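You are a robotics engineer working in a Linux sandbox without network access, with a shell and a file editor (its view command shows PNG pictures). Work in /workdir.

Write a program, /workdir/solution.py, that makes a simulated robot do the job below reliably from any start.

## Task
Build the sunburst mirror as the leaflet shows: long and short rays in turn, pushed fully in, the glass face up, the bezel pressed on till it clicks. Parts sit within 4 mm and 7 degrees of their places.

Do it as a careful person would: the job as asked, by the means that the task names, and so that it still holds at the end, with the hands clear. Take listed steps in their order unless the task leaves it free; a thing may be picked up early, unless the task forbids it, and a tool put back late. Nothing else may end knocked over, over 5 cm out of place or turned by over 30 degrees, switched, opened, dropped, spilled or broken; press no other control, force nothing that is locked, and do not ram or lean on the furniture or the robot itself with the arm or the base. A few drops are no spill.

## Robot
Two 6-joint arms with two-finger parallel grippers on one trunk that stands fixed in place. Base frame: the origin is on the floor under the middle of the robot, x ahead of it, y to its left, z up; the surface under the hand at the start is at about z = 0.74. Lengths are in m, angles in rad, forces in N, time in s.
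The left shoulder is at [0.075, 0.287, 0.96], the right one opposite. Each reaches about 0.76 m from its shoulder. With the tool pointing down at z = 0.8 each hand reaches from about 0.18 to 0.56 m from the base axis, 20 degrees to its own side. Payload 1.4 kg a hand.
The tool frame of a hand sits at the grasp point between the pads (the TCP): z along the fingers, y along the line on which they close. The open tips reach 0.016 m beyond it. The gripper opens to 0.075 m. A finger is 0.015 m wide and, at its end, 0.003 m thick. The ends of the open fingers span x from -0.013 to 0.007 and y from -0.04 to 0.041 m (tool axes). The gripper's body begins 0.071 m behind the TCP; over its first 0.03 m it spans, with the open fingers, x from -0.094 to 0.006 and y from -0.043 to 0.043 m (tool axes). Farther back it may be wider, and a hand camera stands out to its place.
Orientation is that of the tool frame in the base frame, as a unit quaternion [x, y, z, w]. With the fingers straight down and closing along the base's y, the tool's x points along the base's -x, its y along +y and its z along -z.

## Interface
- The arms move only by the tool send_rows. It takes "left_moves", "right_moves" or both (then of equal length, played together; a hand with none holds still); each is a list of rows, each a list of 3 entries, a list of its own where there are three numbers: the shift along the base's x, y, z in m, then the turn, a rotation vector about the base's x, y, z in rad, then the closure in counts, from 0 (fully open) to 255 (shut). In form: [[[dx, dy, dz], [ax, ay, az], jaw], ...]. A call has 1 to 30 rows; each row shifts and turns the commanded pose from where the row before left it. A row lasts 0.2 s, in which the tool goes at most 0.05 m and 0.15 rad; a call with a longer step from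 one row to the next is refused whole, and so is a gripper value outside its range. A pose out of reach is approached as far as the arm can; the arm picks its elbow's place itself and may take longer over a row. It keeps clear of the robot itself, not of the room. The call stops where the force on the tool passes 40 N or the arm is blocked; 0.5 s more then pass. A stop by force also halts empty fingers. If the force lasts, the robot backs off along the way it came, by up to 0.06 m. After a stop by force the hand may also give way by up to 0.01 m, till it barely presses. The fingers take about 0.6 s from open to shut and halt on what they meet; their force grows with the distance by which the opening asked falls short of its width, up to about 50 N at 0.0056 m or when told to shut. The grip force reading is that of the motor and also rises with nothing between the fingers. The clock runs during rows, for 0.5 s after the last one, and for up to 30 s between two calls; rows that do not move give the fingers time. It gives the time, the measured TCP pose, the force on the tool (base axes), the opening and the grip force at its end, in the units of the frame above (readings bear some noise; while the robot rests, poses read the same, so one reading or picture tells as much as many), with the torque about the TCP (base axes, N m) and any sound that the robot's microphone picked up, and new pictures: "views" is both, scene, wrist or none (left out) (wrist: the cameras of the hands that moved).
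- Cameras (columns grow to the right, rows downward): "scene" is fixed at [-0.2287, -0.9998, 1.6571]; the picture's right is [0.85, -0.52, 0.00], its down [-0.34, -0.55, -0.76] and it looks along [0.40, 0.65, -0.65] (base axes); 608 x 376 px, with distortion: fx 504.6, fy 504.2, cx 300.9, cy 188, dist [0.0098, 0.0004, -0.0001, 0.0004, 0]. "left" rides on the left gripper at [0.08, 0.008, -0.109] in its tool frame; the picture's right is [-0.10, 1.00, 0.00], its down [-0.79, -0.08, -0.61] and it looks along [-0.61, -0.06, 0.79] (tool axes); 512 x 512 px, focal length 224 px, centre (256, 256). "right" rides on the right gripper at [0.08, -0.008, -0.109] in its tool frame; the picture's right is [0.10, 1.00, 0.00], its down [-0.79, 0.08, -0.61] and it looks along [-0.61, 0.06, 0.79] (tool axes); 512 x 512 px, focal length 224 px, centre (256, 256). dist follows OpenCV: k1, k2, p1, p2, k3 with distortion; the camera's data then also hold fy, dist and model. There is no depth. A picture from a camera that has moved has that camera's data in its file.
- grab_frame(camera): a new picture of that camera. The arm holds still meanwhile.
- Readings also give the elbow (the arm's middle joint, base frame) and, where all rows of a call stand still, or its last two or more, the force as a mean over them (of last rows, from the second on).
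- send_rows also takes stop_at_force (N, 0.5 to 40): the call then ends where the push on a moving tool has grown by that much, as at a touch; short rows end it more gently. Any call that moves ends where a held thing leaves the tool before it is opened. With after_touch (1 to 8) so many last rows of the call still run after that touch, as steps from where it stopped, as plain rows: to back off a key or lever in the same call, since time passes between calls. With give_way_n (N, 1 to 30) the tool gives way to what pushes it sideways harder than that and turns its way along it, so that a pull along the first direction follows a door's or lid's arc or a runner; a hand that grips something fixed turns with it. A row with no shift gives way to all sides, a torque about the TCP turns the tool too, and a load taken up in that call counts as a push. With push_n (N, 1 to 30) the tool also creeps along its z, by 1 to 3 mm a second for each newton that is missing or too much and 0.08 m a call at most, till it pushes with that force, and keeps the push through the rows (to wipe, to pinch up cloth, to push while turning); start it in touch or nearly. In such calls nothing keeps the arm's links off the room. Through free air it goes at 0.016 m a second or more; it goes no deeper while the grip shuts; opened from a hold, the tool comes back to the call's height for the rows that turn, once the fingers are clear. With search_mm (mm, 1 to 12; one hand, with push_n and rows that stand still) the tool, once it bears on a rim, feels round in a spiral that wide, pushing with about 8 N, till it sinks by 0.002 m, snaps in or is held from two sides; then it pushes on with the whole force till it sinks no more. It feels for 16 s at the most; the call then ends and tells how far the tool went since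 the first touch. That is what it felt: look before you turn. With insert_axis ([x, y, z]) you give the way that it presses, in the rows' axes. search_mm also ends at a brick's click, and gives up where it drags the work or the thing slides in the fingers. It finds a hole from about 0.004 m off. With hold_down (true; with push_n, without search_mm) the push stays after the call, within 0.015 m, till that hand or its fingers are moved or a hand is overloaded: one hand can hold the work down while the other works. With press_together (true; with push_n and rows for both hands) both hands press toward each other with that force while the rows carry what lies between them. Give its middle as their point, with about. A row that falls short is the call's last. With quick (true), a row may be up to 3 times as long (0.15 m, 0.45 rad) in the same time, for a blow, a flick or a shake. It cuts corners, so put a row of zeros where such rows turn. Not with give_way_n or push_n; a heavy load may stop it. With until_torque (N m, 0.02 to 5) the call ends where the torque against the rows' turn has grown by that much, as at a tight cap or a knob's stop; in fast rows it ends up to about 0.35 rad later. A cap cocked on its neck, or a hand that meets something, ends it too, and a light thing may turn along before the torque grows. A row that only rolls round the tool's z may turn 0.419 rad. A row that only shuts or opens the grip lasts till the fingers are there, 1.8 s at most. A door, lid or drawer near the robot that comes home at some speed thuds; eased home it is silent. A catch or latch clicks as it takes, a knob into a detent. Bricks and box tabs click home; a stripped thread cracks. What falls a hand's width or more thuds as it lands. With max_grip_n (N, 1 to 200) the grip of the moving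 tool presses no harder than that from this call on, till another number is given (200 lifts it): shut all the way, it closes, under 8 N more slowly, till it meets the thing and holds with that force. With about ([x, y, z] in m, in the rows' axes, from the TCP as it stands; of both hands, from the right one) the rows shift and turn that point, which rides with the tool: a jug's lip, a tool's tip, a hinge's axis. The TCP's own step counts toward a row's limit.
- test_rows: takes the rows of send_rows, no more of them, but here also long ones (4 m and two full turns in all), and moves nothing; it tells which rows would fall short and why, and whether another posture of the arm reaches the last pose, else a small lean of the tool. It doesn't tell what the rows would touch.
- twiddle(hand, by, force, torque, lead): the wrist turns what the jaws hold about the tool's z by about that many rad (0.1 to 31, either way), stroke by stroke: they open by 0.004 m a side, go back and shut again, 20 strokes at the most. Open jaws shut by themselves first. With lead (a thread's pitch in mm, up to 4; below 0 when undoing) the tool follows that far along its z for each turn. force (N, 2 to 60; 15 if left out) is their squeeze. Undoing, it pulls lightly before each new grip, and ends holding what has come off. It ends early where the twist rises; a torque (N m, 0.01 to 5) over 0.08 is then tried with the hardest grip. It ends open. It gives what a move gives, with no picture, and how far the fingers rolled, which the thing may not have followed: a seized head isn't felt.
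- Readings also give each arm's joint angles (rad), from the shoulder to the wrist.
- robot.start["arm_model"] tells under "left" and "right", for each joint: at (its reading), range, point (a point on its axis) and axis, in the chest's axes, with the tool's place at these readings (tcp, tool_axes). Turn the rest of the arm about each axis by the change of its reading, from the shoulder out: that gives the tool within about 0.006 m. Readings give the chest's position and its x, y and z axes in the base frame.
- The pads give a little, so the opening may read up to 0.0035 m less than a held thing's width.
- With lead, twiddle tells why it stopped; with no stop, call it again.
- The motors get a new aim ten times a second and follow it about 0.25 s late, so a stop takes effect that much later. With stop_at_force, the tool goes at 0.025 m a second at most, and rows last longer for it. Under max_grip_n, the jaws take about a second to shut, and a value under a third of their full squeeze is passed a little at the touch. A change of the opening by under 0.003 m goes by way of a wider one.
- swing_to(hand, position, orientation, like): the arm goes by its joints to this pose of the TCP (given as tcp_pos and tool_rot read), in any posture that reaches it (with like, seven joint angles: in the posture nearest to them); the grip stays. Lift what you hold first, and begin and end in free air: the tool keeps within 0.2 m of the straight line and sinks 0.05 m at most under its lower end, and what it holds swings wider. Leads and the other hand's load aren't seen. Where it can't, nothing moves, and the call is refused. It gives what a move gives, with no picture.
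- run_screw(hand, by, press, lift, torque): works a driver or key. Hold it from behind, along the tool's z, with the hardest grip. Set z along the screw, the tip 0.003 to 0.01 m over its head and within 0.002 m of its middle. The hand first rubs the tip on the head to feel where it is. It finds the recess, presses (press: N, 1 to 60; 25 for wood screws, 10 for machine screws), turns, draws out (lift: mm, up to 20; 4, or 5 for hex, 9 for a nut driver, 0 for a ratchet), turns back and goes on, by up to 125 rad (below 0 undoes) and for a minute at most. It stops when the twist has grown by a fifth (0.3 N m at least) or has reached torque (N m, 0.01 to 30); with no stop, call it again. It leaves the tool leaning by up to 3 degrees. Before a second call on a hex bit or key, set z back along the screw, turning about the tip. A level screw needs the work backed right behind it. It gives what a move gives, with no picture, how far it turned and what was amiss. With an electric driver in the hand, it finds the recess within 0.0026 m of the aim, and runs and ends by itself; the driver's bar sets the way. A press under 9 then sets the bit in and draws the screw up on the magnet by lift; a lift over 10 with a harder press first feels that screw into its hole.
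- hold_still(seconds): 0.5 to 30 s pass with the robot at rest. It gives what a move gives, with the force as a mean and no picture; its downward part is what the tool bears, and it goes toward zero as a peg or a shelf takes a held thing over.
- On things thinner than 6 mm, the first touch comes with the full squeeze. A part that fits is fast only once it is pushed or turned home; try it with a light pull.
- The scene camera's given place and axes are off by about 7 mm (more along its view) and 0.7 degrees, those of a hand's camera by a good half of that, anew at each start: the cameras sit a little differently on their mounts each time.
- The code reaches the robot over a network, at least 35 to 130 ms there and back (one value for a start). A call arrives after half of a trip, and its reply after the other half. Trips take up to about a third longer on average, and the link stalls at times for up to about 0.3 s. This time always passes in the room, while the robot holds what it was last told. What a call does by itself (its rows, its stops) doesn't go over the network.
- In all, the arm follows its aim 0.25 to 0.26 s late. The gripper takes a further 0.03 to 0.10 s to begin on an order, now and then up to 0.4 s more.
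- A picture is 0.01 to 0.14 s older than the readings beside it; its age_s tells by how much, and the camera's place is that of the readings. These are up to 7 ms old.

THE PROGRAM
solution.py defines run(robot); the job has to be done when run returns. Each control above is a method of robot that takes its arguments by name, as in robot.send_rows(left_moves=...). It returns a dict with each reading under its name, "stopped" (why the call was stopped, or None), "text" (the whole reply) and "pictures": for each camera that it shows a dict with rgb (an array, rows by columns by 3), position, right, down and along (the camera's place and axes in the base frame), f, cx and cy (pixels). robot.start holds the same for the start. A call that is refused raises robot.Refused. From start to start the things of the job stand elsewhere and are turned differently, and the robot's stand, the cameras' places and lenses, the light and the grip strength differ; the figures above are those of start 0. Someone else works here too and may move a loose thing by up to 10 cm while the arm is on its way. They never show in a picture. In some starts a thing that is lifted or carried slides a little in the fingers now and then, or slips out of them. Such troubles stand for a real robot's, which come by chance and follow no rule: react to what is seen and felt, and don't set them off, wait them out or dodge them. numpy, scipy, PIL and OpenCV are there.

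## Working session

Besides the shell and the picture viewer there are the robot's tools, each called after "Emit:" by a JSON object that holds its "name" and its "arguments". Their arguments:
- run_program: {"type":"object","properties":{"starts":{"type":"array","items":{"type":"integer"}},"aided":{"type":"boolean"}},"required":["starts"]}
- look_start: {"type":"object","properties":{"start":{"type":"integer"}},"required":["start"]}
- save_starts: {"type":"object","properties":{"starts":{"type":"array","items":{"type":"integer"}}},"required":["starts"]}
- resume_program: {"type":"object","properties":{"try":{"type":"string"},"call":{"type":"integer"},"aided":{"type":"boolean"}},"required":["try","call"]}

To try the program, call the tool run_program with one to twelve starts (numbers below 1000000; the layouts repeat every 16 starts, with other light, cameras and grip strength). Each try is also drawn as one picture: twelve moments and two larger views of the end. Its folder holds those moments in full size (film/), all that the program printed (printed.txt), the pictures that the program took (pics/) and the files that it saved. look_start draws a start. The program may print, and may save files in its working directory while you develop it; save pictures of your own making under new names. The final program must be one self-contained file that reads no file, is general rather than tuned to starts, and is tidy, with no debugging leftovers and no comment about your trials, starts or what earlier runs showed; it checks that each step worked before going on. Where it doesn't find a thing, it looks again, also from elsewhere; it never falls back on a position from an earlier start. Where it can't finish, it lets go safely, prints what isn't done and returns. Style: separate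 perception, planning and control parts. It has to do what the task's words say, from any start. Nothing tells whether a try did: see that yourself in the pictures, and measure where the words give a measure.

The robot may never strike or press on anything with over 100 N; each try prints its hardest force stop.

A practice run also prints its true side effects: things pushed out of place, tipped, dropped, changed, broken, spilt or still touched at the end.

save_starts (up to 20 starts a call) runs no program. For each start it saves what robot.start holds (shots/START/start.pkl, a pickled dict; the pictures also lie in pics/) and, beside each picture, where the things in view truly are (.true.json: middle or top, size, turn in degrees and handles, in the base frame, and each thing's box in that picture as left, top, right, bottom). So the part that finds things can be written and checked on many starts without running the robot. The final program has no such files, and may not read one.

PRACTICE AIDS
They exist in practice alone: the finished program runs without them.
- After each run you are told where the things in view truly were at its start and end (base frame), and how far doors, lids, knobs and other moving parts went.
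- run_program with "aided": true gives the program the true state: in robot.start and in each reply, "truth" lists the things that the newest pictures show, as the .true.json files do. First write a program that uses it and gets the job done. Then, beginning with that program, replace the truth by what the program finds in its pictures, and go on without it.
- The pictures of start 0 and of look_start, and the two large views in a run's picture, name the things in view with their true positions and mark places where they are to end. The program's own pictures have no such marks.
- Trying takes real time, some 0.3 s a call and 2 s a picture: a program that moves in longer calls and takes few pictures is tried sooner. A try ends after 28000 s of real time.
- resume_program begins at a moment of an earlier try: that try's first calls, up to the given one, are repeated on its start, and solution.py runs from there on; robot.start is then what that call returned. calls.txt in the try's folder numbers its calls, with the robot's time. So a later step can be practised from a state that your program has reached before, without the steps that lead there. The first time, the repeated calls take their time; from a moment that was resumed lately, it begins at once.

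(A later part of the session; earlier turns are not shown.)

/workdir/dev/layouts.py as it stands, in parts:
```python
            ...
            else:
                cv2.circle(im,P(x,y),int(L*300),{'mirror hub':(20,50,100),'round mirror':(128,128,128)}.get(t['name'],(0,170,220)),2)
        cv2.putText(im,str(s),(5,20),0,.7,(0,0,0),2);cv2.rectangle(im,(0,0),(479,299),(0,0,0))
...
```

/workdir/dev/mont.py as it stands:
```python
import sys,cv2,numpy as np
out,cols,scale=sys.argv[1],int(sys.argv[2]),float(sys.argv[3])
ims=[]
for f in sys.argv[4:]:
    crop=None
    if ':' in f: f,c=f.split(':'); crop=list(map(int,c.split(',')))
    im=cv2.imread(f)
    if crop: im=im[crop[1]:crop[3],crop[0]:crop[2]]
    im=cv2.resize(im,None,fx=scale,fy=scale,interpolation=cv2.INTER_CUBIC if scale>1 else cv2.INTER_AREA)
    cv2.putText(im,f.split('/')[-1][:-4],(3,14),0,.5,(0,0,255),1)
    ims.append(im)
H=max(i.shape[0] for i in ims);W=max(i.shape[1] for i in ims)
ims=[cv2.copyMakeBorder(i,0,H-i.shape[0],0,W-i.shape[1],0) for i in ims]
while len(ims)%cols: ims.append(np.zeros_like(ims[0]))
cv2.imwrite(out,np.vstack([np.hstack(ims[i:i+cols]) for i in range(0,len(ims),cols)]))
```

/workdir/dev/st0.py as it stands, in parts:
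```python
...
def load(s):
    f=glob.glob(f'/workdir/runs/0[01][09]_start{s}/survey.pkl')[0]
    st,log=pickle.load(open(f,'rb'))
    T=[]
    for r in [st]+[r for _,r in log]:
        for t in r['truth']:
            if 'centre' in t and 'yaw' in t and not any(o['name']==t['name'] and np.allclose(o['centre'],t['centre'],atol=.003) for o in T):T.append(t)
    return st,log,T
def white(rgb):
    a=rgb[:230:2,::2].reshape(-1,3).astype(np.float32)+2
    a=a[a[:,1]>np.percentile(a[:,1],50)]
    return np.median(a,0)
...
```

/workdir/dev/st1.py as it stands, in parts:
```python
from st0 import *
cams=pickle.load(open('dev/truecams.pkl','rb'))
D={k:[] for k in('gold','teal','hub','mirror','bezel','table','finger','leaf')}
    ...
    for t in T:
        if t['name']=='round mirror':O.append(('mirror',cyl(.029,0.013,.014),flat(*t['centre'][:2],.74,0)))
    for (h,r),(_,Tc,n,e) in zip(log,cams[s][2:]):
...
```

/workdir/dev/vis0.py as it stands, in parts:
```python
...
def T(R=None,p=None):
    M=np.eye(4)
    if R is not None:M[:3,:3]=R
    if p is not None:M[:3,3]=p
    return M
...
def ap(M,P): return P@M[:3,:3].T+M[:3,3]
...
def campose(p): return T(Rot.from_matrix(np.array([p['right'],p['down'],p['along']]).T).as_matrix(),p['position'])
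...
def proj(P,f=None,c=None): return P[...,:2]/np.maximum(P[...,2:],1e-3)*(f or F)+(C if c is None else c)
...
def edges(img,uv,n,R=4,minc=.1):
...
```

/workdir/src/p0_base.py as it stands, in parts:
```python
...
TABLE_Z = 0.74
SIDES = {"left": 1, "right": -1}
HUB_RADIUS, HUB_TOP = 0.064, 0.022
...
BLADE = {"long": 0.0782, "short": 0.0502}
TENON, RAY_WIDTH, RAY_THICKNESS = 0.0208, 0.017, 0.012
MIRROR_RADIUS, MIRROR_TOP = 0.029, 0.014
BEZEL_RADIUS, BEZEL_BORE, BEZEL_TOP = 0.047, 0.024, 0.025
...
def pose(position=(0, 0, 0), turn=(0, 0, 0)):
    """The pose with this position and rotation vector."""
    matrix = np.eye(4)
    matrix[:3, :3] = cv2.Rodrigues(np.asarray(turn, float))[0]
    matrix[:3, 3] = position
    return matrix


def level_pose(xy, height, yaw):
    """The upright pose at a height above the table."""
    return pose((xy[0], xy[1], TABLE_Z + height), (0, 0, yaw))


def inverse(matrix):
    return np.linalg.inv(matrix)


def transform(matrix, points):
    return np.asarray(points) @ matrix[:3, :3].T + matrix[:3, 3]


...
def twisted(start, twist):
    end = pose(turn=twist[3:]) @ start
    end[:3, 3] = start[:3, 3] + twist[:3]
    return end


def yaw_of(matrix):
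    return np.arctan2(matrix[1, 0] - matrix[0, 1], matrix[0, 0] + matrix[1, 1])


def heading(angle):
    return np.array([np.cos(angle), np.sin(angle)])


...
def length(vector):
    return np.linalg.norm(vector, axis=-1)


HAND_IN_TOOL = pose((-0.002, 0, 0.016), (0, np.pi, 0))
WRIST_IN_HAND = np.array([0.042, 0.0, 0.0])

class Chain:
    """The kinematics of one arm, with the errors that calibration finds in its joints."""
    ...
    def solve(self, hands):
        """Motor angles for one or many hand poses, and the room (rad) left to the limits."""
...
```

View /workdir/dev/m.jpg

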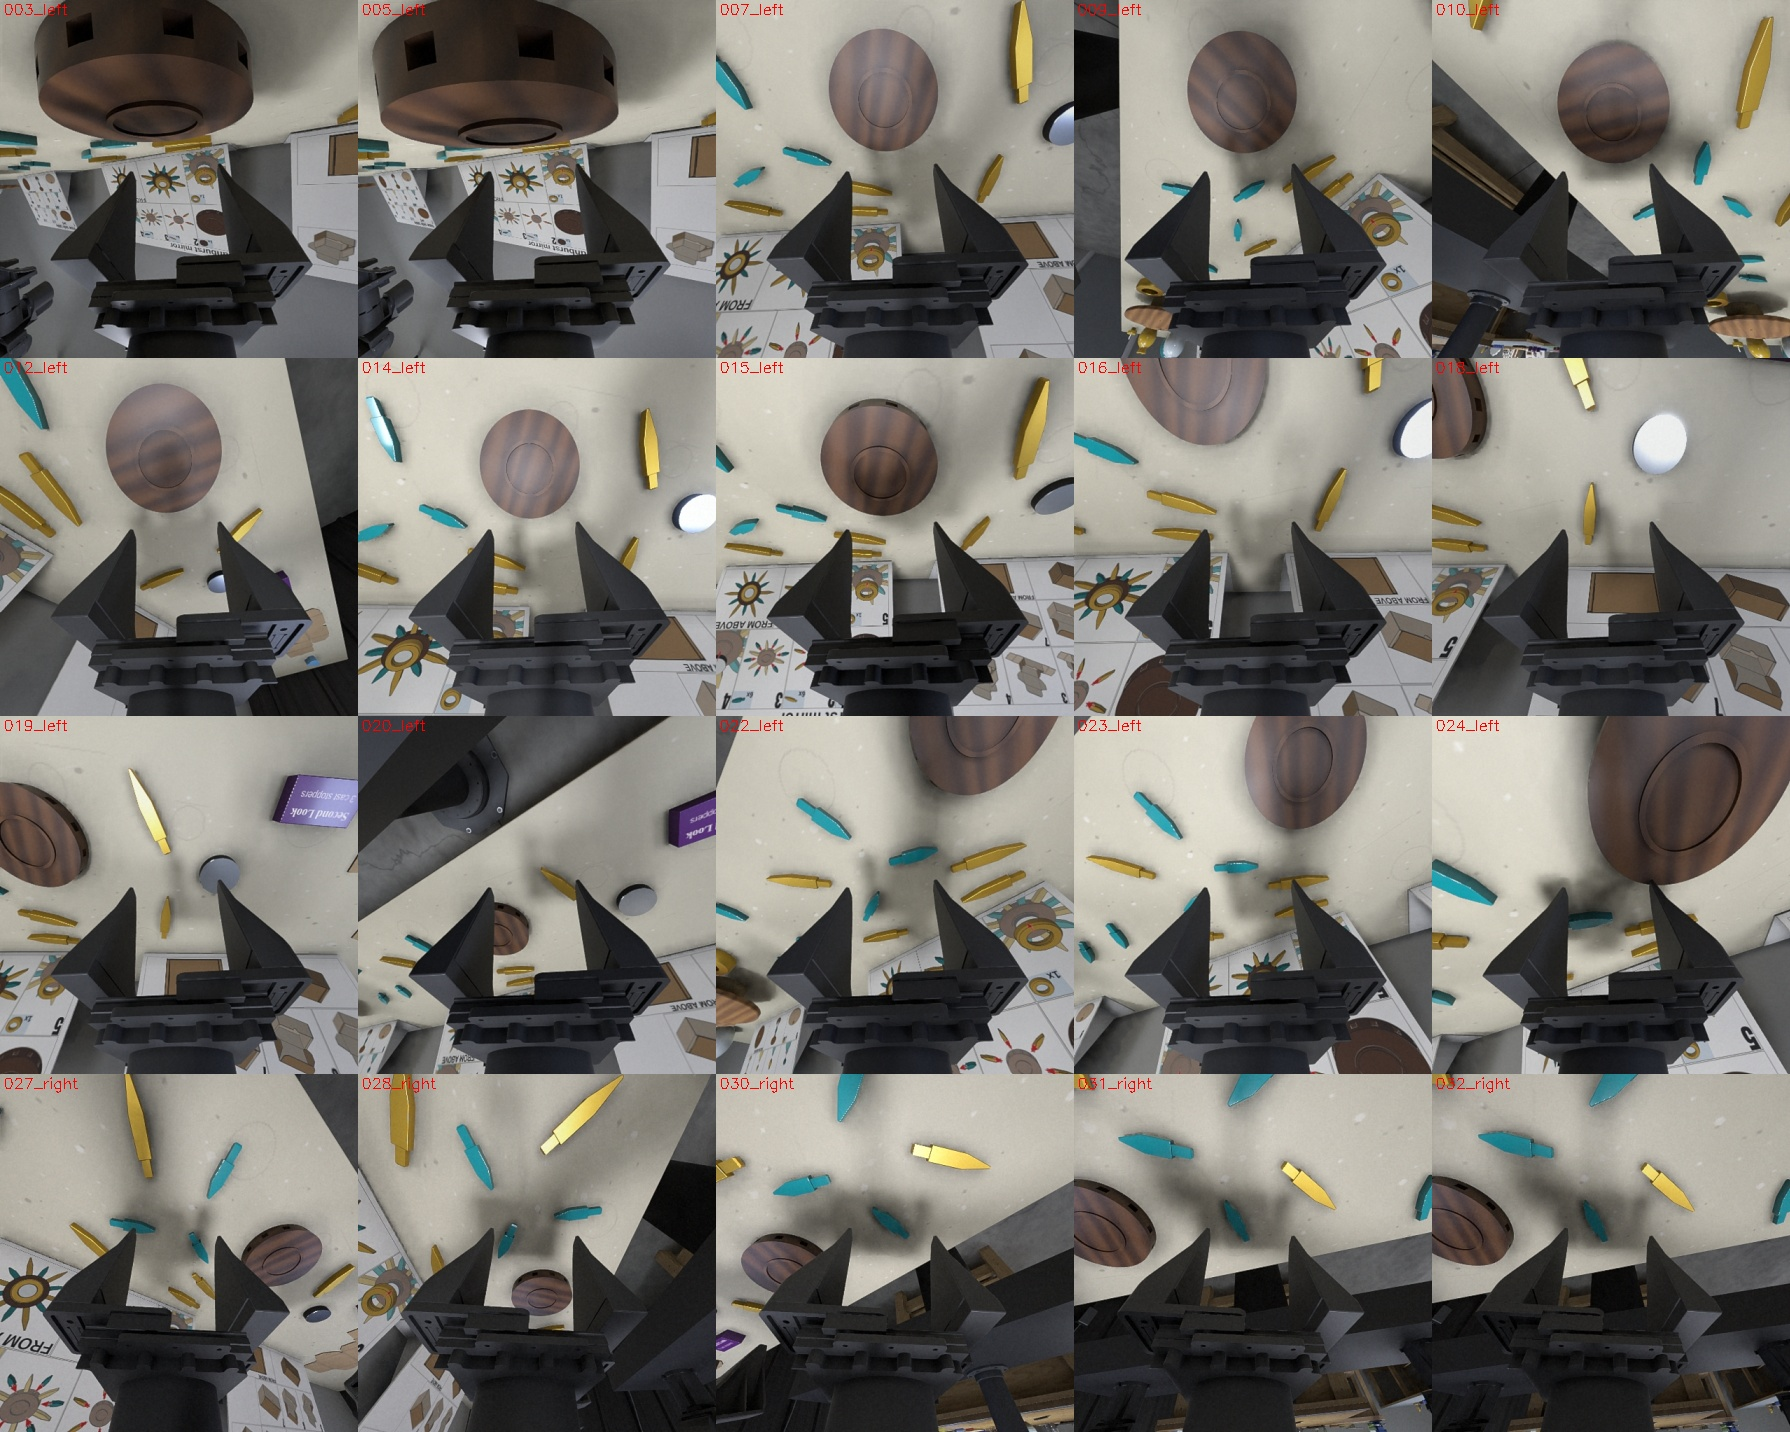

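```bash
cd /workdir; python3 dev/mont.py dev/m.jpg 4 2 runs/009_start{0,5}/pics/005_left.png:150,190,370,400 runs/005_start0/pics/0{47,49}_left.png:100,0,400,260 runs/005_start0/pics/052_left.png:100,0,400,260 $(for f in $(ls runs/003_start0/pics/*.png | tail -n +9 | head -3); do echo $f:140,40,360,300; done) && echo ok
```

```text
ok
```

View /workdir/dev/m.jpg

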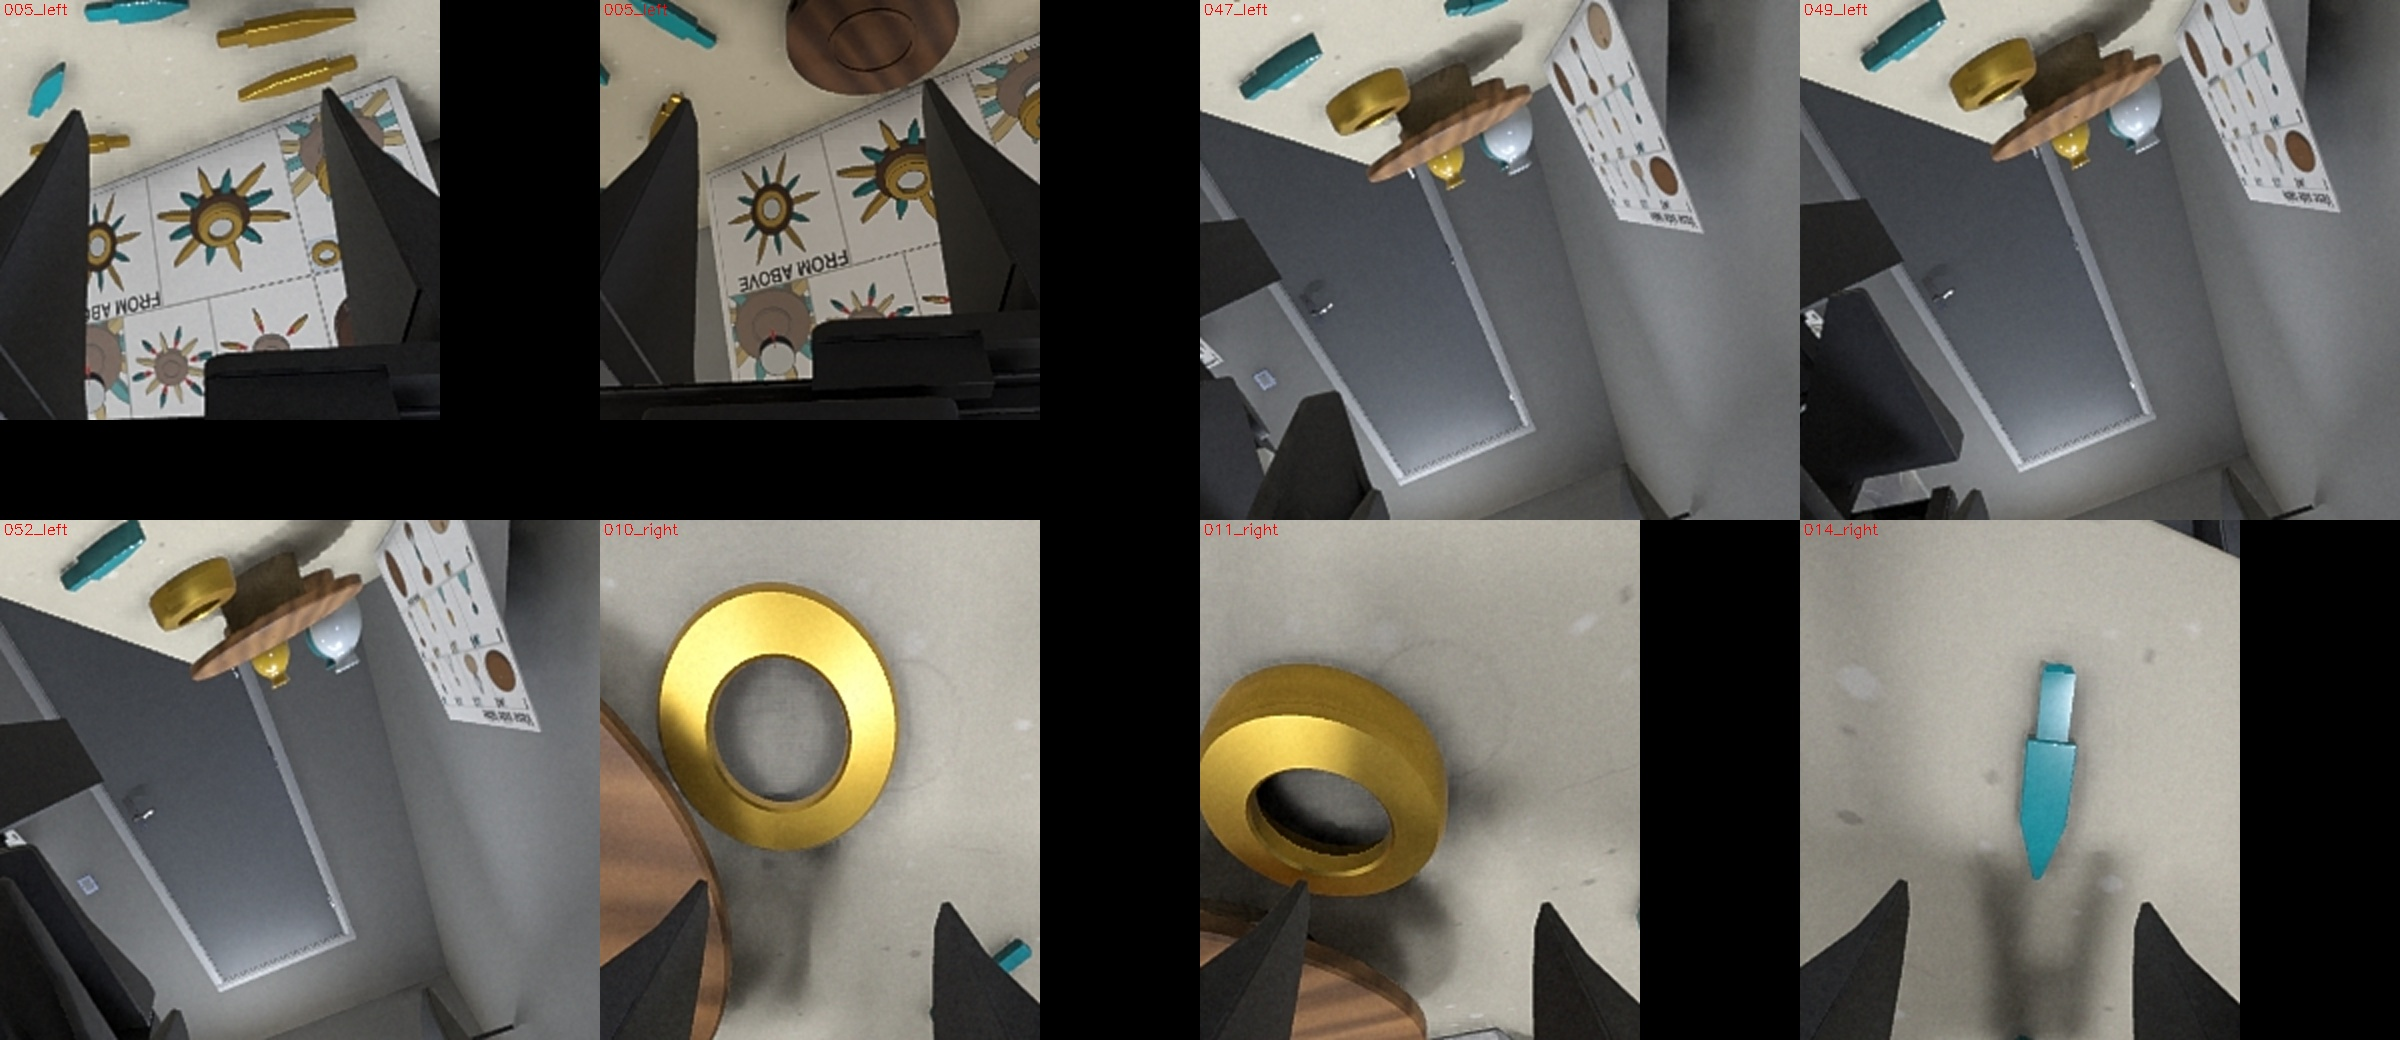

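```bash
cd /workdir; cat > dev/fi0.py <<'E'
from st0 import *
exec(open('/workdir/src/p0_base.py').read())
np.set_printoptions(precision=4)
for s in (0,1,2,7):
    st,log,Tr=load(s)
    for h in SIDES:
        r=[r for hh,r in log if hh==h][1];p=r['pictures'][h]
        tool=T(Rot.from_quat(r[h+'_tool_rot']).as_matrix(),r[h+'_tcp_pos'])
        M=inverse(tool@HAND_IN_TOOL)@campose(p)
        print(s,h,p['f'],p['cx'],p['cy'],[k for k in p],M[:3,3],Rot.from_matrix(M[:3,:3]).as_rotvec())
st,log,Tr=load(0)
im=np.max([r['pictures'][h]['rgb']/white(r['pictures'][h]['rgb']) for h,r in log if h=='left'],0)
im=(np.clip(im,0,1)**.6*255).astype(np.uint8)[220:430,60:460,::-1]
cv2.imwrite('dev/m.png',cv2.resize(im,None,fx=4,fy=4,interpolation=cv2.INTER_CUBIC))
E
python3 dev/fi0.py
```

```text
0 left 224.5 256.0 256.0 ['position', 'right', 'down', 'along', 'f', 'cx', 'cy', 'age_s', 'rgb'] [-0.0815  0.0087  0.1258] [1.9199 1.7364 0.5949]
0 right 224.5 256.0 256.0 ['position', 'right', 'down', 'along', 'f', 'cx', 'cy', 'age_s', 'rgb'] [-0.0828 -0.0086  0.1251] [1.7612 1.9389 0.6628]
1 left 224.5 256.0 256.0 ['position', 'right', 'down', 'along', 'f', 'cx', 'cy', 'age_s', 'rgb'] [-0.0826  0.0085  0.1264] [1.9188 1.7391 0.5958]
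1 right 224.5 256.0 256.0 ['position', 'right', 'down', 'along', 'f', 'cx', 'cy', 'age_s', 'rgb'] [-0.0814 -0.0086  0.1244] [1.7622 1.9402 0.6643]
2 left 224.5 256.0 256.0 ['position', 'right', 'down', 'along', 'f', 'cx', 'cy', 'age_s', 'rgb'] [-0.0824  0.0067  0.1261] [1.9188 1.7423 0.5931]
2 right 224.5 256.0 256.0 ['position', 'right', 'down', 'along', 'f', 'cx', 'cy', 'age_s', 'rgb'] [-0.0825 -0.0071  0.1249] [1.7602 1.943  0.6654]
7 left 224.5 256.0 256.0 ['position', 'right', 'down', 'along', 'f', 'cx', 'cy', 'age_s', 'rgb'] [-0.0817  0.0089  0.1257] [1.9179 1.7389 0.5956]
7 right 224.5 256.0 256.0 ['position', 'right', 'down', 'along', 'f', 'cx', 'cy', 'age_s', 'rgb'] [-0.0823 -0.0086  0.1248] [1.76   1.9406 0.6634]
```

View /workdir/dev/m.png

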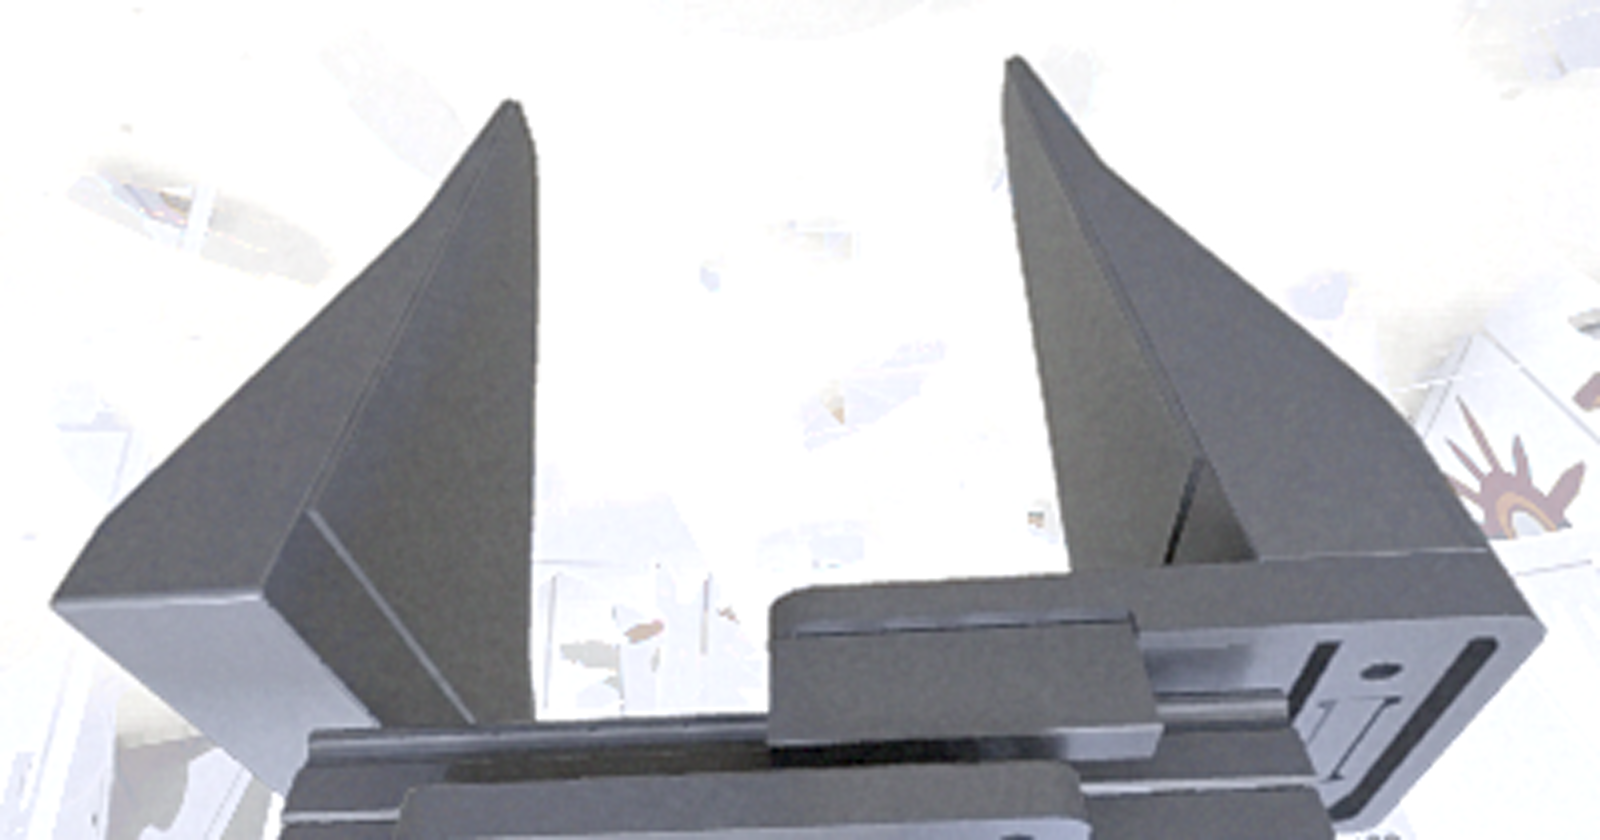

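```bash
cd /workdir; cat > dev/fi1.py <<'E'
from st0 import *
exec(open('/workdir/src/p0_base.py').read())
np.set_printoptions(precision=2)
H=[];Ms={'left':[],'right':[]}
for s in range(16):
    st,log,Tr=load(s)
    for h in SIDES:
        rs=[r for hh,r in log if hh==h]
        for r in rs: Ms[h].append(inverse(T(Rot.from_quat(r[h+'_tool_rot']).as_matrix(),r[h+'_tcp_pos'])@HAND_IN_TOOL)@campose(r['pictures'][h]))
        im=np.max([(r['pictures'][h]['rgb']/white(r['pictures'][h]['rgb'])).mean(2) for r in rs],0).astype(np.float32)
        m=(im<.45).astype(np.uint8);c=max(cv2.findContours(m,cv2.RETR_EXTERNAL,cv2.CHAIN_APPROX_NONE)[0],key=len)[:,0].astype(float)
        c=c[(c[:,1]<335)&(c[:,1]>215)&(c[:,0]>70)&(c[:,0]<440)]
        c=c[(c[:,1]<262)|(np.arange(len(c))%4==0)]
        g=cv2.GaussianBlur(im,(0,0),1.2);n=np.stack([ndimage.map_coordinates(x,c.T[::-1],order=1) for x in np.gradient(g)[::-1]],1);n/=length(n)[:,None]
        d,ok=edges(-im,c,n,1,.25);H.append((h,(c+n*d[:,None])[ok]))
N={h:T(Rot.from_matrix(np.array(M)[:,:3,:3]).mean().as_matrix(),np.mean(M,0)[:3,3]) for h,M in Ms.items()}
print({h:N[h][:3,3]*1e3 for h in N})
def line(p):
    x0,a0,t0,z1,t1,z2,t2,a3,t3,zr,ar,z0=p/1e3
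    a=lambda z:ar+(a3-ar)*(z-zr)/(.065-zr)
    return np.array([(x0-a(.065),t3,.065),(x0-a(z2),t2,z2),(x0-a(z1),t1,z1),(x0-a0,t0,z0),(x0-a0,0,z0),(x0+a0,0,z0),(x0+ar,0,zr),(x0+a3,0,.065)])
def res(h,c,L,v):
    M=inverse(twisted(N[h],v*1e-3));out=np.full(len(c),99.)
    for sg in(1,-1):
        u=proj(ap(M,(L+(0,.0375,0))*(1,sg,1)));A=u[:-1];D=u[1:]-A
        t=np.clip(((c[:,None]-A)*D).sum(2)/(D*D).sum(1),0,1);e=c[:,None]-A-t[...,None]*D;d=length(e)*np.sign(e[...,0]*D[:,1]-e[...,1]*D[:,0]);d=d[np.arange(len(c)),abs(d).argmin(1)]
        out=np.where(abs(d)<abs(out),d,out)
    return np.r_[np.arcsinh(out*2)/2*1.5,v/[2.3,2.3,2.3,4,4,4]]
p0=np.array([0,4,2,25,6,58,23,30,25,4,6,0.])
def allres(x):return np.concatenate([res(h,c,line(x[:12]),x[12+6*i:18+6*i]) for i,(h,c) in enumerate(H)]+[(x[:12]-p0)/5])
from scipy.sparse import lil_matrix
n=[len(c)+6 for h,c in H];S=lil_matrix((sum(n)+12,12+6*len(H)));S[:,:12]=1;o=0
for i,k in enumerate(n):S[o:o+k,12+6*i:18+6*i]=1;o+=k
s=least_squares(allres,np.r_[p0,np.zeros(6*len(H))],jac_sparsity=S,max_nfev=200)
print(s.x[:12],np.median(abs(s.fun))/1.5);print(line(s.x[:12])*1e3);V=s.x[12:].reshape(-1,6);print(V.mean(0),V.std(0),abs(V).max(0),V[::2].mean(0),V[1::2].mean(0))
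E
python3 dev/fi1.py
```

```text
{'left': array([-82.07,   7.92, 126.21]), 'right': array([-82.1 ,  -7.81, 124.91])}
[ 11.15  19.53   1.93  34.29  14.13 131.1   -8.43  33.8    0.81   2.25  -5.36   2.15] 0.3743119563352139
[[-22.65   0.81  65.  ]
 [-63.9   -8.43 131.1 ]
 [ -3.49  14.13  34.29]
 [ -8.38   1.93   2.15]
 [ -8.38   0.     2.15]
 [ 30.68   0.     2.15]
 [  5.79   0.     2.25]
 [ 44.95   0.    65.  ]]
[-0.07 -0.52 -0.52 -1.31 -6.24 -0.53] [2.85 1.86 3.65 8.5  9.78 5.33] [ 8.45  5.18  8.16 17.48 25.31  9.91] [-0.68 -1.32 -0.97  5.6  -3.56  2.85] [ 0.53  0.29 -0.06 -8.23 -8.92 -3.91]
```

```bash
cd /workdir; python3 - <<'E'
import sys;sys.path.insert(0,'dev')
s=open('dev/fi1.py').read()
exec(s[:s.index('def line')])
def hit(u,y):
    d=N['left'][:3,:3]@np.r_[(np.array(u)/4+(60,220)-255.9)/224.5,1];o=N['left'][:3,3];return (o+d*(y-o[1])/d[1])*1e3
for u in[(517,101),(537,160),(532,700),(262,585),(310,510),(470,720)]:print(u,hit(u,-.0375))
for u in[(1010,58),(1005,115),(1070,570),(1255,558)]:print(u,hit(u,.0375))
for t in(.005,.007,.009):print(t,hit((420,220),-.0375-t),hit((1105,165),.0375+t))
for t in(.015,.018,.021):print(t,hit((100,525),-.0375-t),hit((1395,405),.0375+t))
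E
```

```text
{'left': array([-82.07,   7.92, 126.21]), 'right': array([-82.1 ,  -7.81, 124.91])}
(517, 101) [-11.91 -37.5   20.21]
(537, 160) [ -1.   -37.5   20.25]
(532, 700) [ 43.69 -37.5   77.78]
(262, 585) [-18.92 -37.5   93.25]
(310, 510) [-17.27 -37.5   86.29]
(470, 720) [ 25.37 -37.5   86.61]
(1010, 58) [ 1.07 37.5  -0.19]
(1005, 115) [13.45 37.5  -1.1 ]
(1070, 570) [53.51 37.5  59.31]
(1255, 558) [-11.22  37.5   91.01]
0.005 [-13.65 -42.5   46.79] [-4.34 42.5  35.16]
0.007 [-10.94 -44.5   43.64] [ 0.16 44.5  29.89]
0.009 [ -8.22 -46.5   40.48] [ 4.65 46.5  24.63]
0.015 [-20.29 -52.5   88.45] [-14.37  52.5   80.35]
0.018 [-17.22 -55.5   86.58] [-9.81 55.5  77.26]
0.021 [-14.15 -58.5   84.7 ] [-5.25 58.5  74.18]
```

```bash
cd /workdir; python3 - <<'E'
s=open('dev/fi1.py').read()
a=s.index('def line');b=s.index('def res')
s=s[:a]+'''def line(p):
    p=p/1e3
    return np.array([(p[0],p[1],.08),p[2:5],(p[5],p[6],p[7]),(p[5],0,p[7]),(p[8],0,p[9]),(p[10],0,.07)])
'''+s[b:]
s=s.replace("p0=np.array([0,4,2,25,6,58,23,30,25,4,6,0.])","p0=np.array([-14,17,-7,6,36,-4,1.5,5,7,5,49,0.])")
s=s[:s.index('from scipy.sparse')]+'''
V=np.array([least_squares(lambda v:res(h,c,line(p0),v),np.zeros(6)).x for h,c in H]);p=p0.copy()
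for it in range(25):
    n=12+6*len(H);A=np.zeros((n,n));b=np.zeros(n);A[:12,:12]=np.eye(12)/25;b[:12]=(p-p0)/25;E=[]
    for i,(h,c) in enumerate(H):
        x=np.r_[p,V[i]];f=lambda x:res(h,c,line(x[:12]),x[12:]);r=f(x);J=np.array([(f(x+e*1e-4)-r)/1e-4 for e in np.eye(18)]).T;J[abs(J).max(1)>50]=0
        k=np.r_[:12,12+6*i:18+6*i];A[np.ix_(k,k)]+=J.T@J;b[k]+=J.T@r;E+=list(r)
    d=-np.linalg.solve(A,b)*.6;p+=d[:12];V+=d[12:].reshape(-1,6)
print(np.median(np.abs(E))/1.5);print(line(p)*1e3);print(V.mean(0),V.std(0),abs(V).max(0),V[::2].mean(0),V[1::2].mean(0))
'''
open('dev/fi1.py','w').write(s)
E
python3 dev/fi1.py
```

```text
{'left': array([-82.07,   7.92, 126.21]), 'right': array([-82.1 ,  -7.81, 124.91])}
0.138592213309387
[[-13.02  24.27  80.  ]
 [-10.42   6.42  29.39]
 [ -8.84   2.66   1.07]
 [ -8.84   0.     1.07]
 [  3.18   0.     1.12]
 [ 52.59   0.    70.  ]]
[ 0.07 -0.62 -0.97 -0.73  0.17 -0.09] [3.04 2.17 3.94 3.4  4.46 2.3 ] [ 8.07  6.34  8.86 11.38 11.25  5.06] [-0.7  -0.36 -1.63  0.57  0.95 -0.94] [ 0.84 -0.89 -0.31 -2.03 -0.6   0.76]
```

```bash
cd /workdir; python3 - <<'E'
s=open('src/p0_base.py').read()
s=s.replace("HAND_IN_TOOL = pose((-0.002, 0, 0.016), (0, np.pi, 0))","HAND_IN_TOOL = pose((0.001, 0, 0.016), (0, np.pi, 0))").replace("np.array([0.042, 0.0, 0.0])","np.array([0.045, 0.0, 0.0])")
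open('src/p0_base.py','w').write(s)
E
cat > src/p1_perception.py <<'E'


# ======================================================================================
# Perception
# ======================================================================================

def _tapered(*sections):
    """A convex solid along x, from sections (x, half width, half height)."""
    return np.array([(x, a * y, b * z) for x, y, z in sections for a in (1, -1) for b in (1, -1)])


def _turned(*rings):
    """A convex solid about z, from rings (radius, z)."""
    return np.array([(*radius * heading(angle), z) for radius, z in rings for angle in np.arange(90) * np.pi / 45])


def _blade(kind):
    side, top = RAY_WIDTH / 2, RAY_THICKNESS / 2
    return _tapered((0, side - 0.0005, top), (0.55 * BLADE[kind], side, top), (BLADE[kind], 0.0015, top))


def finger_solids(opening):
    sections = [(0.0, -0.0053, 0.0068, 0.0027), (0.0285, -0.007, 0.0272, 0.0065), (0.08, -0.0095, 0.064, 0.0245)]
    return [np.array([(x, sign * (opening / 2 + 0.0003 + y), z) for z, near, far, thickness in pair
                      for x in (near, far) for y in (0, thickness)])
            for sign in (1, -1) for pair in (sections[:2], sections[1:])]


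TENON_SOLID = _tapered((0, 0.005, 0.004), (0.001 - TENON, 0.005, 0.004), (-TENON, 0.004, 0.003))
SOLIDS = {
    "long": [_blade("long"), TENON_SOLID],
    "short": [_blade("short"), TENON_SOLID],
    "hub": [_turned((HUB_RADIUS, 0), (HUB_RADIUS, HUB_TOP))],
    "mirror": [_turned((MIRROR_RADIUS, MIRROR_TOP))],
    "bezel": [_turned((BEZEL_RADIUS, 0), (BEZEL_RADIUS, 0.022), (BEZEL_BORE, BEZEL_TOP))],
}

# How far a fit may move a pose: shift along and turn about x, y and z.
FIXED = np.zeros(6)
SLIDING = np.array([0.03, 0.03, 0, 0, 0, 0.5])


@dataclass(eq=False)
class Part:
    kind: str
    pose: np.ndarray
    solids: list = None
    shown: float = 0.0  # share of its outline that was in plain view in the last fit
    support: float = 0.0  # share of that which lay on an edge of its colour

    def __post_init__(self):
        self.solids = self.solids or SOLIDS[self.kind]

    @classmethod
    def lying(cls, kind, middle, yaw=0.0):
        if kind in BLADE:
            return cls(kind, level_pose(middle - heading(yaw) * (BLADE[kind] - TENON) / 2, RAY_THICKNESS / 2, yaw))
        return cls(kind, level_pose(middle, 0, yaw))

    @property
    def centre(self):
        return transform(self.pose, ((BLADE[self.kind] - TENON) / 2 if self.kind in BLADE else 0, 0, 0))

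    @property
    def xy(self):
        return self.centre[:2]

    @property
    def yaw(self):
        return yaw_of(self.pose)


def sample(image, pixels):
    """Interpolated values of a picture at pixel positions."""
    grid = np.atleast_3d(pixels).astype(np.float32) if pixels.ndim == 3 else pixels[None].astype(np.float32)
    values = cv2.remap(image, grid, None, cv2.INTER_LINEAR, borderMode=cv2.BORDER_CONSTANT)
    return values if pixels.ndim == 3 else values[0]


def table_tint(pictures):
    """The colour of the table, which fills most of the bright half of these pictures."""
    pixels = np.concatenate([picture["rgb"][:230:3, ::3].reshape(-1, 3) for picture in pictures]) + 4.0
    bright = pixels[pixels[:, 1] > np.median(pixels[:, 1])]
    return np.median(bright / bright[:, 1:2], axis=0).astype(np.float32)


class View:
    """One picture of a hand's camera, sorted by colour. `mount` is the camera's pose in the hand."""

    def __init__(self, picture, hand, mount, tint, opening):
        self.camera, self.mount, self.focal = hand @ mount, mount, picture["f"]
        self.middle = np.array([picture["cx"], picture["cy"]]) - 0.5
        self.rgb = (picture["rgb"].astype(np.float32) + 4) / tint
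        self.open = np.zeros(self.rgb.shape[:2], np.float32)
        self.open[3:345, 3:-3] = 1
        self.open[self.silhouette(Part("fingers", hand, finger_solids(opening)), 3)] = 0
        self._sort_colours()

    def _sort_colours(self):
        smooth = cv2.GaussianBlur(self.rgb, (0, 0), 0.7)
        red, blue = np.log(smooth[..., 0] / smooth[..., 1]), np.log(smooth[..., 2] / smooth[..., 1])
        plain = (np.abs(red) < 0.06) & (np.abs(blue) < 0.07)
        exposure = np.percentile(smooth[..., 1][plain & (self.open > 0)], 75)
        self.rgb /= exposure
        self.light, self.warmth = smooth[..., 1] / exposure, red - blue
        glare = (self.light > 1.22) | ((self.light > 0.8) & (blue - red > 0.2))
        gold = ndimage.binary_dilation((blue < -0.22) & (red + blue < -0.18), iterations=8, mask=glare)
        teal = ndimage.binary_dilation((red < -0.24) & (blue < 0.4), iterations=8, mask=glare)
        self.masks = {
            "table": plain & (self.light > 0.4), "long": gold, "bezel": gold, "short": teal,
            "hub": (red > 0.08) & (self.light < 0.72) & ~gold,
            "mirror": ((blue - red > 0.09) & (self.light > 0.42) & (red > -0.24)) | ((self.light > 1.22) & ~gold),
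            "fingers": self.rgb.mean(axis=2) < 0.45,
        }

    @property
    def hand(self):
        return self.camera @ inverse(self.mount)

    def project(self, points):
        local = (points - self.camera[:3, 3]) @ self.camera[:3, :3]
        return local[..., :2] / np.maximum(local[..., 2:], 0.01) * self.focal + self.middle

    def ground(self, pixels, height):
        """Where the lines of sight through these pixels are at a height above the table."""
        lines = np.c_[(pixels - self.middle) / self.focal, np.ones(len(pixels))] @ self.camera[:3, :3].T
        drop = TABLE_Z + height - self.camera[2, 3]
        return self.camera[:2, 3] + lines[:, :2] * drop / np.minimum(lines[:, 2:], -0.01)

    def silhouette(self, part, margin=0):
        image = np.zeros(self.open.shape, np.uint8)
        for solid in part.solids:
            hull = cv2.convexHull(np.rint(self.project(transform(part.pose, solid))).astype(np.int32))
            cv2.fillConvexPoly(image, hull, 1)
            cv2.polylines(image, [hull], True, 1, 2 * margin + 1)
        return image > 0

    def outline(self, part):
        """Points along the part's outline, with the outward direction in the picture at each."""
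        points, normals, hulls = [], [], []
        for solid in part.solids:
            corners = transform(part.pose, solid)
            corners = corners[cv2.convexHull(self.project(corners).astype(np.float32), returnPoints=False)[:, 0]]
            pixels = self.project(corners)
            sides = np.roll(pixels, -1, axis=0) - pixels
            outward = sides[:, ::-1] * (1, -1) / (length(sides)[:, None] + 1e-9)
            travelled = np.r_[0, np.cumsum(np.minimum(length(sides), 300))]
            places = np.interp(np.arange(0, travelled[-1], 2.0), travelled, np.arange(len(travelled)))
            index, share = places.astype(int), places[:, None] % 1
            points.append(corners[index] * (1 - share) + np.roll(corners, -1, axis=0)[index] * share)
            normals.append(outward[index])
            hulls.append((outward, np.sum(outward * pixels, axis=1)))
        points, normals = np.concatenate(points), np.concatenate(normals)
        beyond = self.project(points) + 1.5 * normals
        free = np.all([(beyond @ outward.T - offsets).max(axis=1) > 0 for outward, offsets in hulls], axis=0)
        return points[free], normals[free]

    def edges(self, part, reach):
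        """Outline points that have an edge of the part's colour within reach (px), their outward
        directions and the distances to those edges. Also rates how well the part sits."""
        points, normals = self.outline(part)
        part.shown = part.support = 0.0
        if not len(points):
            return points, normals, np.zeros(0)
        steps = np.arange(-reach - 4, reach + 4.1, 0.5)
        lines = self.project(points)[:, None] + normals[:, None] * steps[:, None]
        inside = sample(self.masks[part.kind].astype(np.float32), lines)
        fall = ndimage.correlate1d(inside, np.r_[np.ones(5), 0, -np.ones(5)] / 5, axis=1)
        best = np.argmax((fall - 0.2 * np.abs(steps) / reach)[:, 8:-8], axis=1)[:, None] + 8
        colours = np.sqrt(sample(self.rgb, lines))
        change = length(np.gradient(colours, axis=1)) ** 2
        near = best + np.arange(-3, 4)
        weights = np.take_along_axis(change, near, 1) + 1e-9
        offsets = np.sum(weights * steps[near], axis=1) / weights.sum(axis=1)
        clear = sample(self.open, lines) > 0.5
        shown = clear[:, len(steps) // 2]
        found = np.take_along_axis((fall > 0.65) & clear, best, 1)[:, 0] & shown
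        part.shown = shown.mean()
        part.support = np.sum(found / (1 + (offsets / 1.5) ** 4)) / max(shown.sum(), 10)
        return points[found], normals[found], offsets[found]

    def fit(self, parts, spread=SLIDING, camera_spread=FIXED, reaches=(6, 3, 2)):
        """Moves the parts (in their own axes) and the camera (in base axes), within their
        spreads, until the outlines lie on the edges in the picture."""
        camera, starts = self.camera, [part.pose for part in parts]
        scales = np.concatenate([camera_spread] + [spread] * len(parts))
        total = np.zeros(len(scales))
        for reach in reaches:
            rows, offsets = [np.zeros((0, len(scales)))], [np.zeros(0)]
            for number, part in enumerate(parts, 1):
                points, normals, offset = self.edges(part, reach)
                slope = np.stack([np.sum((self.project(points + 1e-5 * axis) - self.project(points)) * normals, axis=1)
                                  for axis in np.eye(3)], axis=1) / 1e-5
                row = np.zeros((len(points), len(scales)))
                row[:, :6] = -np.c_[slope, np.cross(points - self.camera[:3, 3], slope)]
                axes, lever = part.pose[:3, :3], points - part.pose[:3, 3]
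                row[:, 6 * number:6 * number + 6] = np.c_[slope @ axes, np.cross(lever, slope) @ axes]
                rows.append(row * scales)
                offsets.append(offset)
            rows, offsets = np.concatenate(rows), np.concatenate(offsets)
            step = np.zeros(len(scales))
            for tolerance in reach * np.array([1, 0.5, 0.25, 0.25]):
                weighted = rows.T / (1 + ((offsets - rows @ step) / tolerance) ** 2)
                step = np.linalg.solve(weighted @ rows + np.eye(len(scales)), weighted @ offsets - total)
            total += step
            twists = (total * scales).reshape(-1, 6)
            self.camera = twisted(camera, twists[0])
            for part, start, twist in zip(parts, starts, twists[1:]):
                part.pose = start @ pose(twist[:3], twist[3:])
        for part in parts:
            self.edges(part, 3)
E
cat > dev/lib.py <<'E'
import pickle,sys,glob,time
for _f in ('p0_base','p1_perception','p2_planning','p3_control','p4_job'):
    if glob.glob(f'/workdir/src/{_f}.py'): exec(compile(open(f'/workdir/src/{_f}.py').read(),f'/workdir/src/{_f}.py','exec'))
np.set_printoptions(suppress=True,linewidth=200,precision=2)
KIND={'mirror hub':'hub','long gold ray':'long','short teal ray':'short','round mirror':'mirror','gold bezel':'bezel'}
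def true_parts(truth): return [Part.lying(KIND[t['name']],np.array(t['centre'][:2]),np.radians(t['yaw'])) for t in truth if t['name'] in KIND and 'yaw' in t]
def load(s):
    f=glob.glob(f'/workdir/runs/0[01][09]_start{s}/survey.pkl')[0]
    st,log=pickle.load(open(f,'rb'))
    T=[]
    for r in [st]+[r for _,r in log]:
        for t in r['truth']:
            if 'centre' in t and 'yaw' in t and not any(o['name']==t['name'] and np.allclose(o['centre'],t['centre'],atol=.003) for o in T):T.append(t)
    return st,log,T
def draw(v,parts,scale=2,rows=350,text=True):
    im=cv2.resize(np.clip(v.rgb[:rows,:,::-1]*180,0,255).astype(np.uint8),None,fx=scale,fy=scale,interpolation=cv2.INTER_CUBIC)
    for p in parts:
        P,n=v.outline(p)
        for u in (v.project(P)+.5)*scale:
            if 0<=u[0]<im.shape[1] and 0<=u[1]<im.shape[0]: im[int(u[1]),int(u[0])]=(0,0,255)
        if text: cv2.putText(im,'%d'%(p.support*100),tuple(np.clip(v.project(p.centre)*scale+10,-999,9999).astype(int).tolist()),0,.45,(255,0,0),1)
    return im
def sheet(ims,cols,out='/workdir/dev/m.jpg'):
    ims=list(ims)
    while len(ims)%cols: ims.append(np.zeros_like(ims[0]))
    cv2.imwrite(out,np.vstack([np.hstack(ims[i:i+cols]) for i in range(0,len(ims),cols)]))
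def campose(p): return pose(p['position'],Rotation.from_matrix(np.array([p['right'],p['down'],p['along']]).T).as_rotvec())
E
cat > dev/sh0.py <<'E'
from lib import *
cams=pickle.load(open('dev/truecams.pkl','rb'))
obs={k:[] for k in SOLIDS};ims=[];t0=time.time()
for s in range(16):
    st,log,T=load(s)
    for h in SIDES:
        ch=Chain(st,h);mount=inverse(ch.hand)@campose(st['pictures'][h]);tint=table_tint([r['pictures'][h] for hh,r in log if hh==h])
        for (hh,r),(_,Tc,n,e) in zip(log,cams[s][2:]):
            if hh!=h or n<4:continue
            v=View(r['pictures'][h],Tc@inverse(mount),mount,tint,.075);v.open[225:]=0
            P=[p for p in true_parts(T) if length(p.centre-Tc[:3,3])<.33]
            v.fit(P,SLIDING/40,np.r_[[.01]*3,[.05]*3])
            for p in P:
                if p.shown>.9 and p.support>.5:
                    X,n,o=v.edges(p,3);obs[p.kind].append((v.camera,p.pose,v.project(X)+n*o[:,None],p.support,np.median(o)))
            if s==3:ims.append(draw(v,P,1.5,240))
print(time.time()-t0)
for k in obs:print(k,len(obs[k]),np.percentile([o[3] for o in obs[k]],[1,10,50]),np.percentile([o[4] for o in obs[k]],[5,50,95]))
pickle.dump(obs,open('dev/shape_obs.pkl','wb'));sheet(ims[:8],2)
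E
rm dev/cal0.pkl dev/cal1.pkl; python3 dev/sh0.py
```

```text
5.581845283508301
long 85 [0.83 0.95 0.97] [-0.43 -0.2  -0.04]
short 97 [0.77 0.84 0.95] [-0.54 -0.26 -0.03]
hub 12 [0.91 0.93 0.95] [-0.07 -0.    0.02]
mirror 13 [0.96 0.98 0.99] [-0.18 -0.03  0.08]
bezel 5 [0.96 0.96 0.99] [-0.25 -0.12 -0.04]
```

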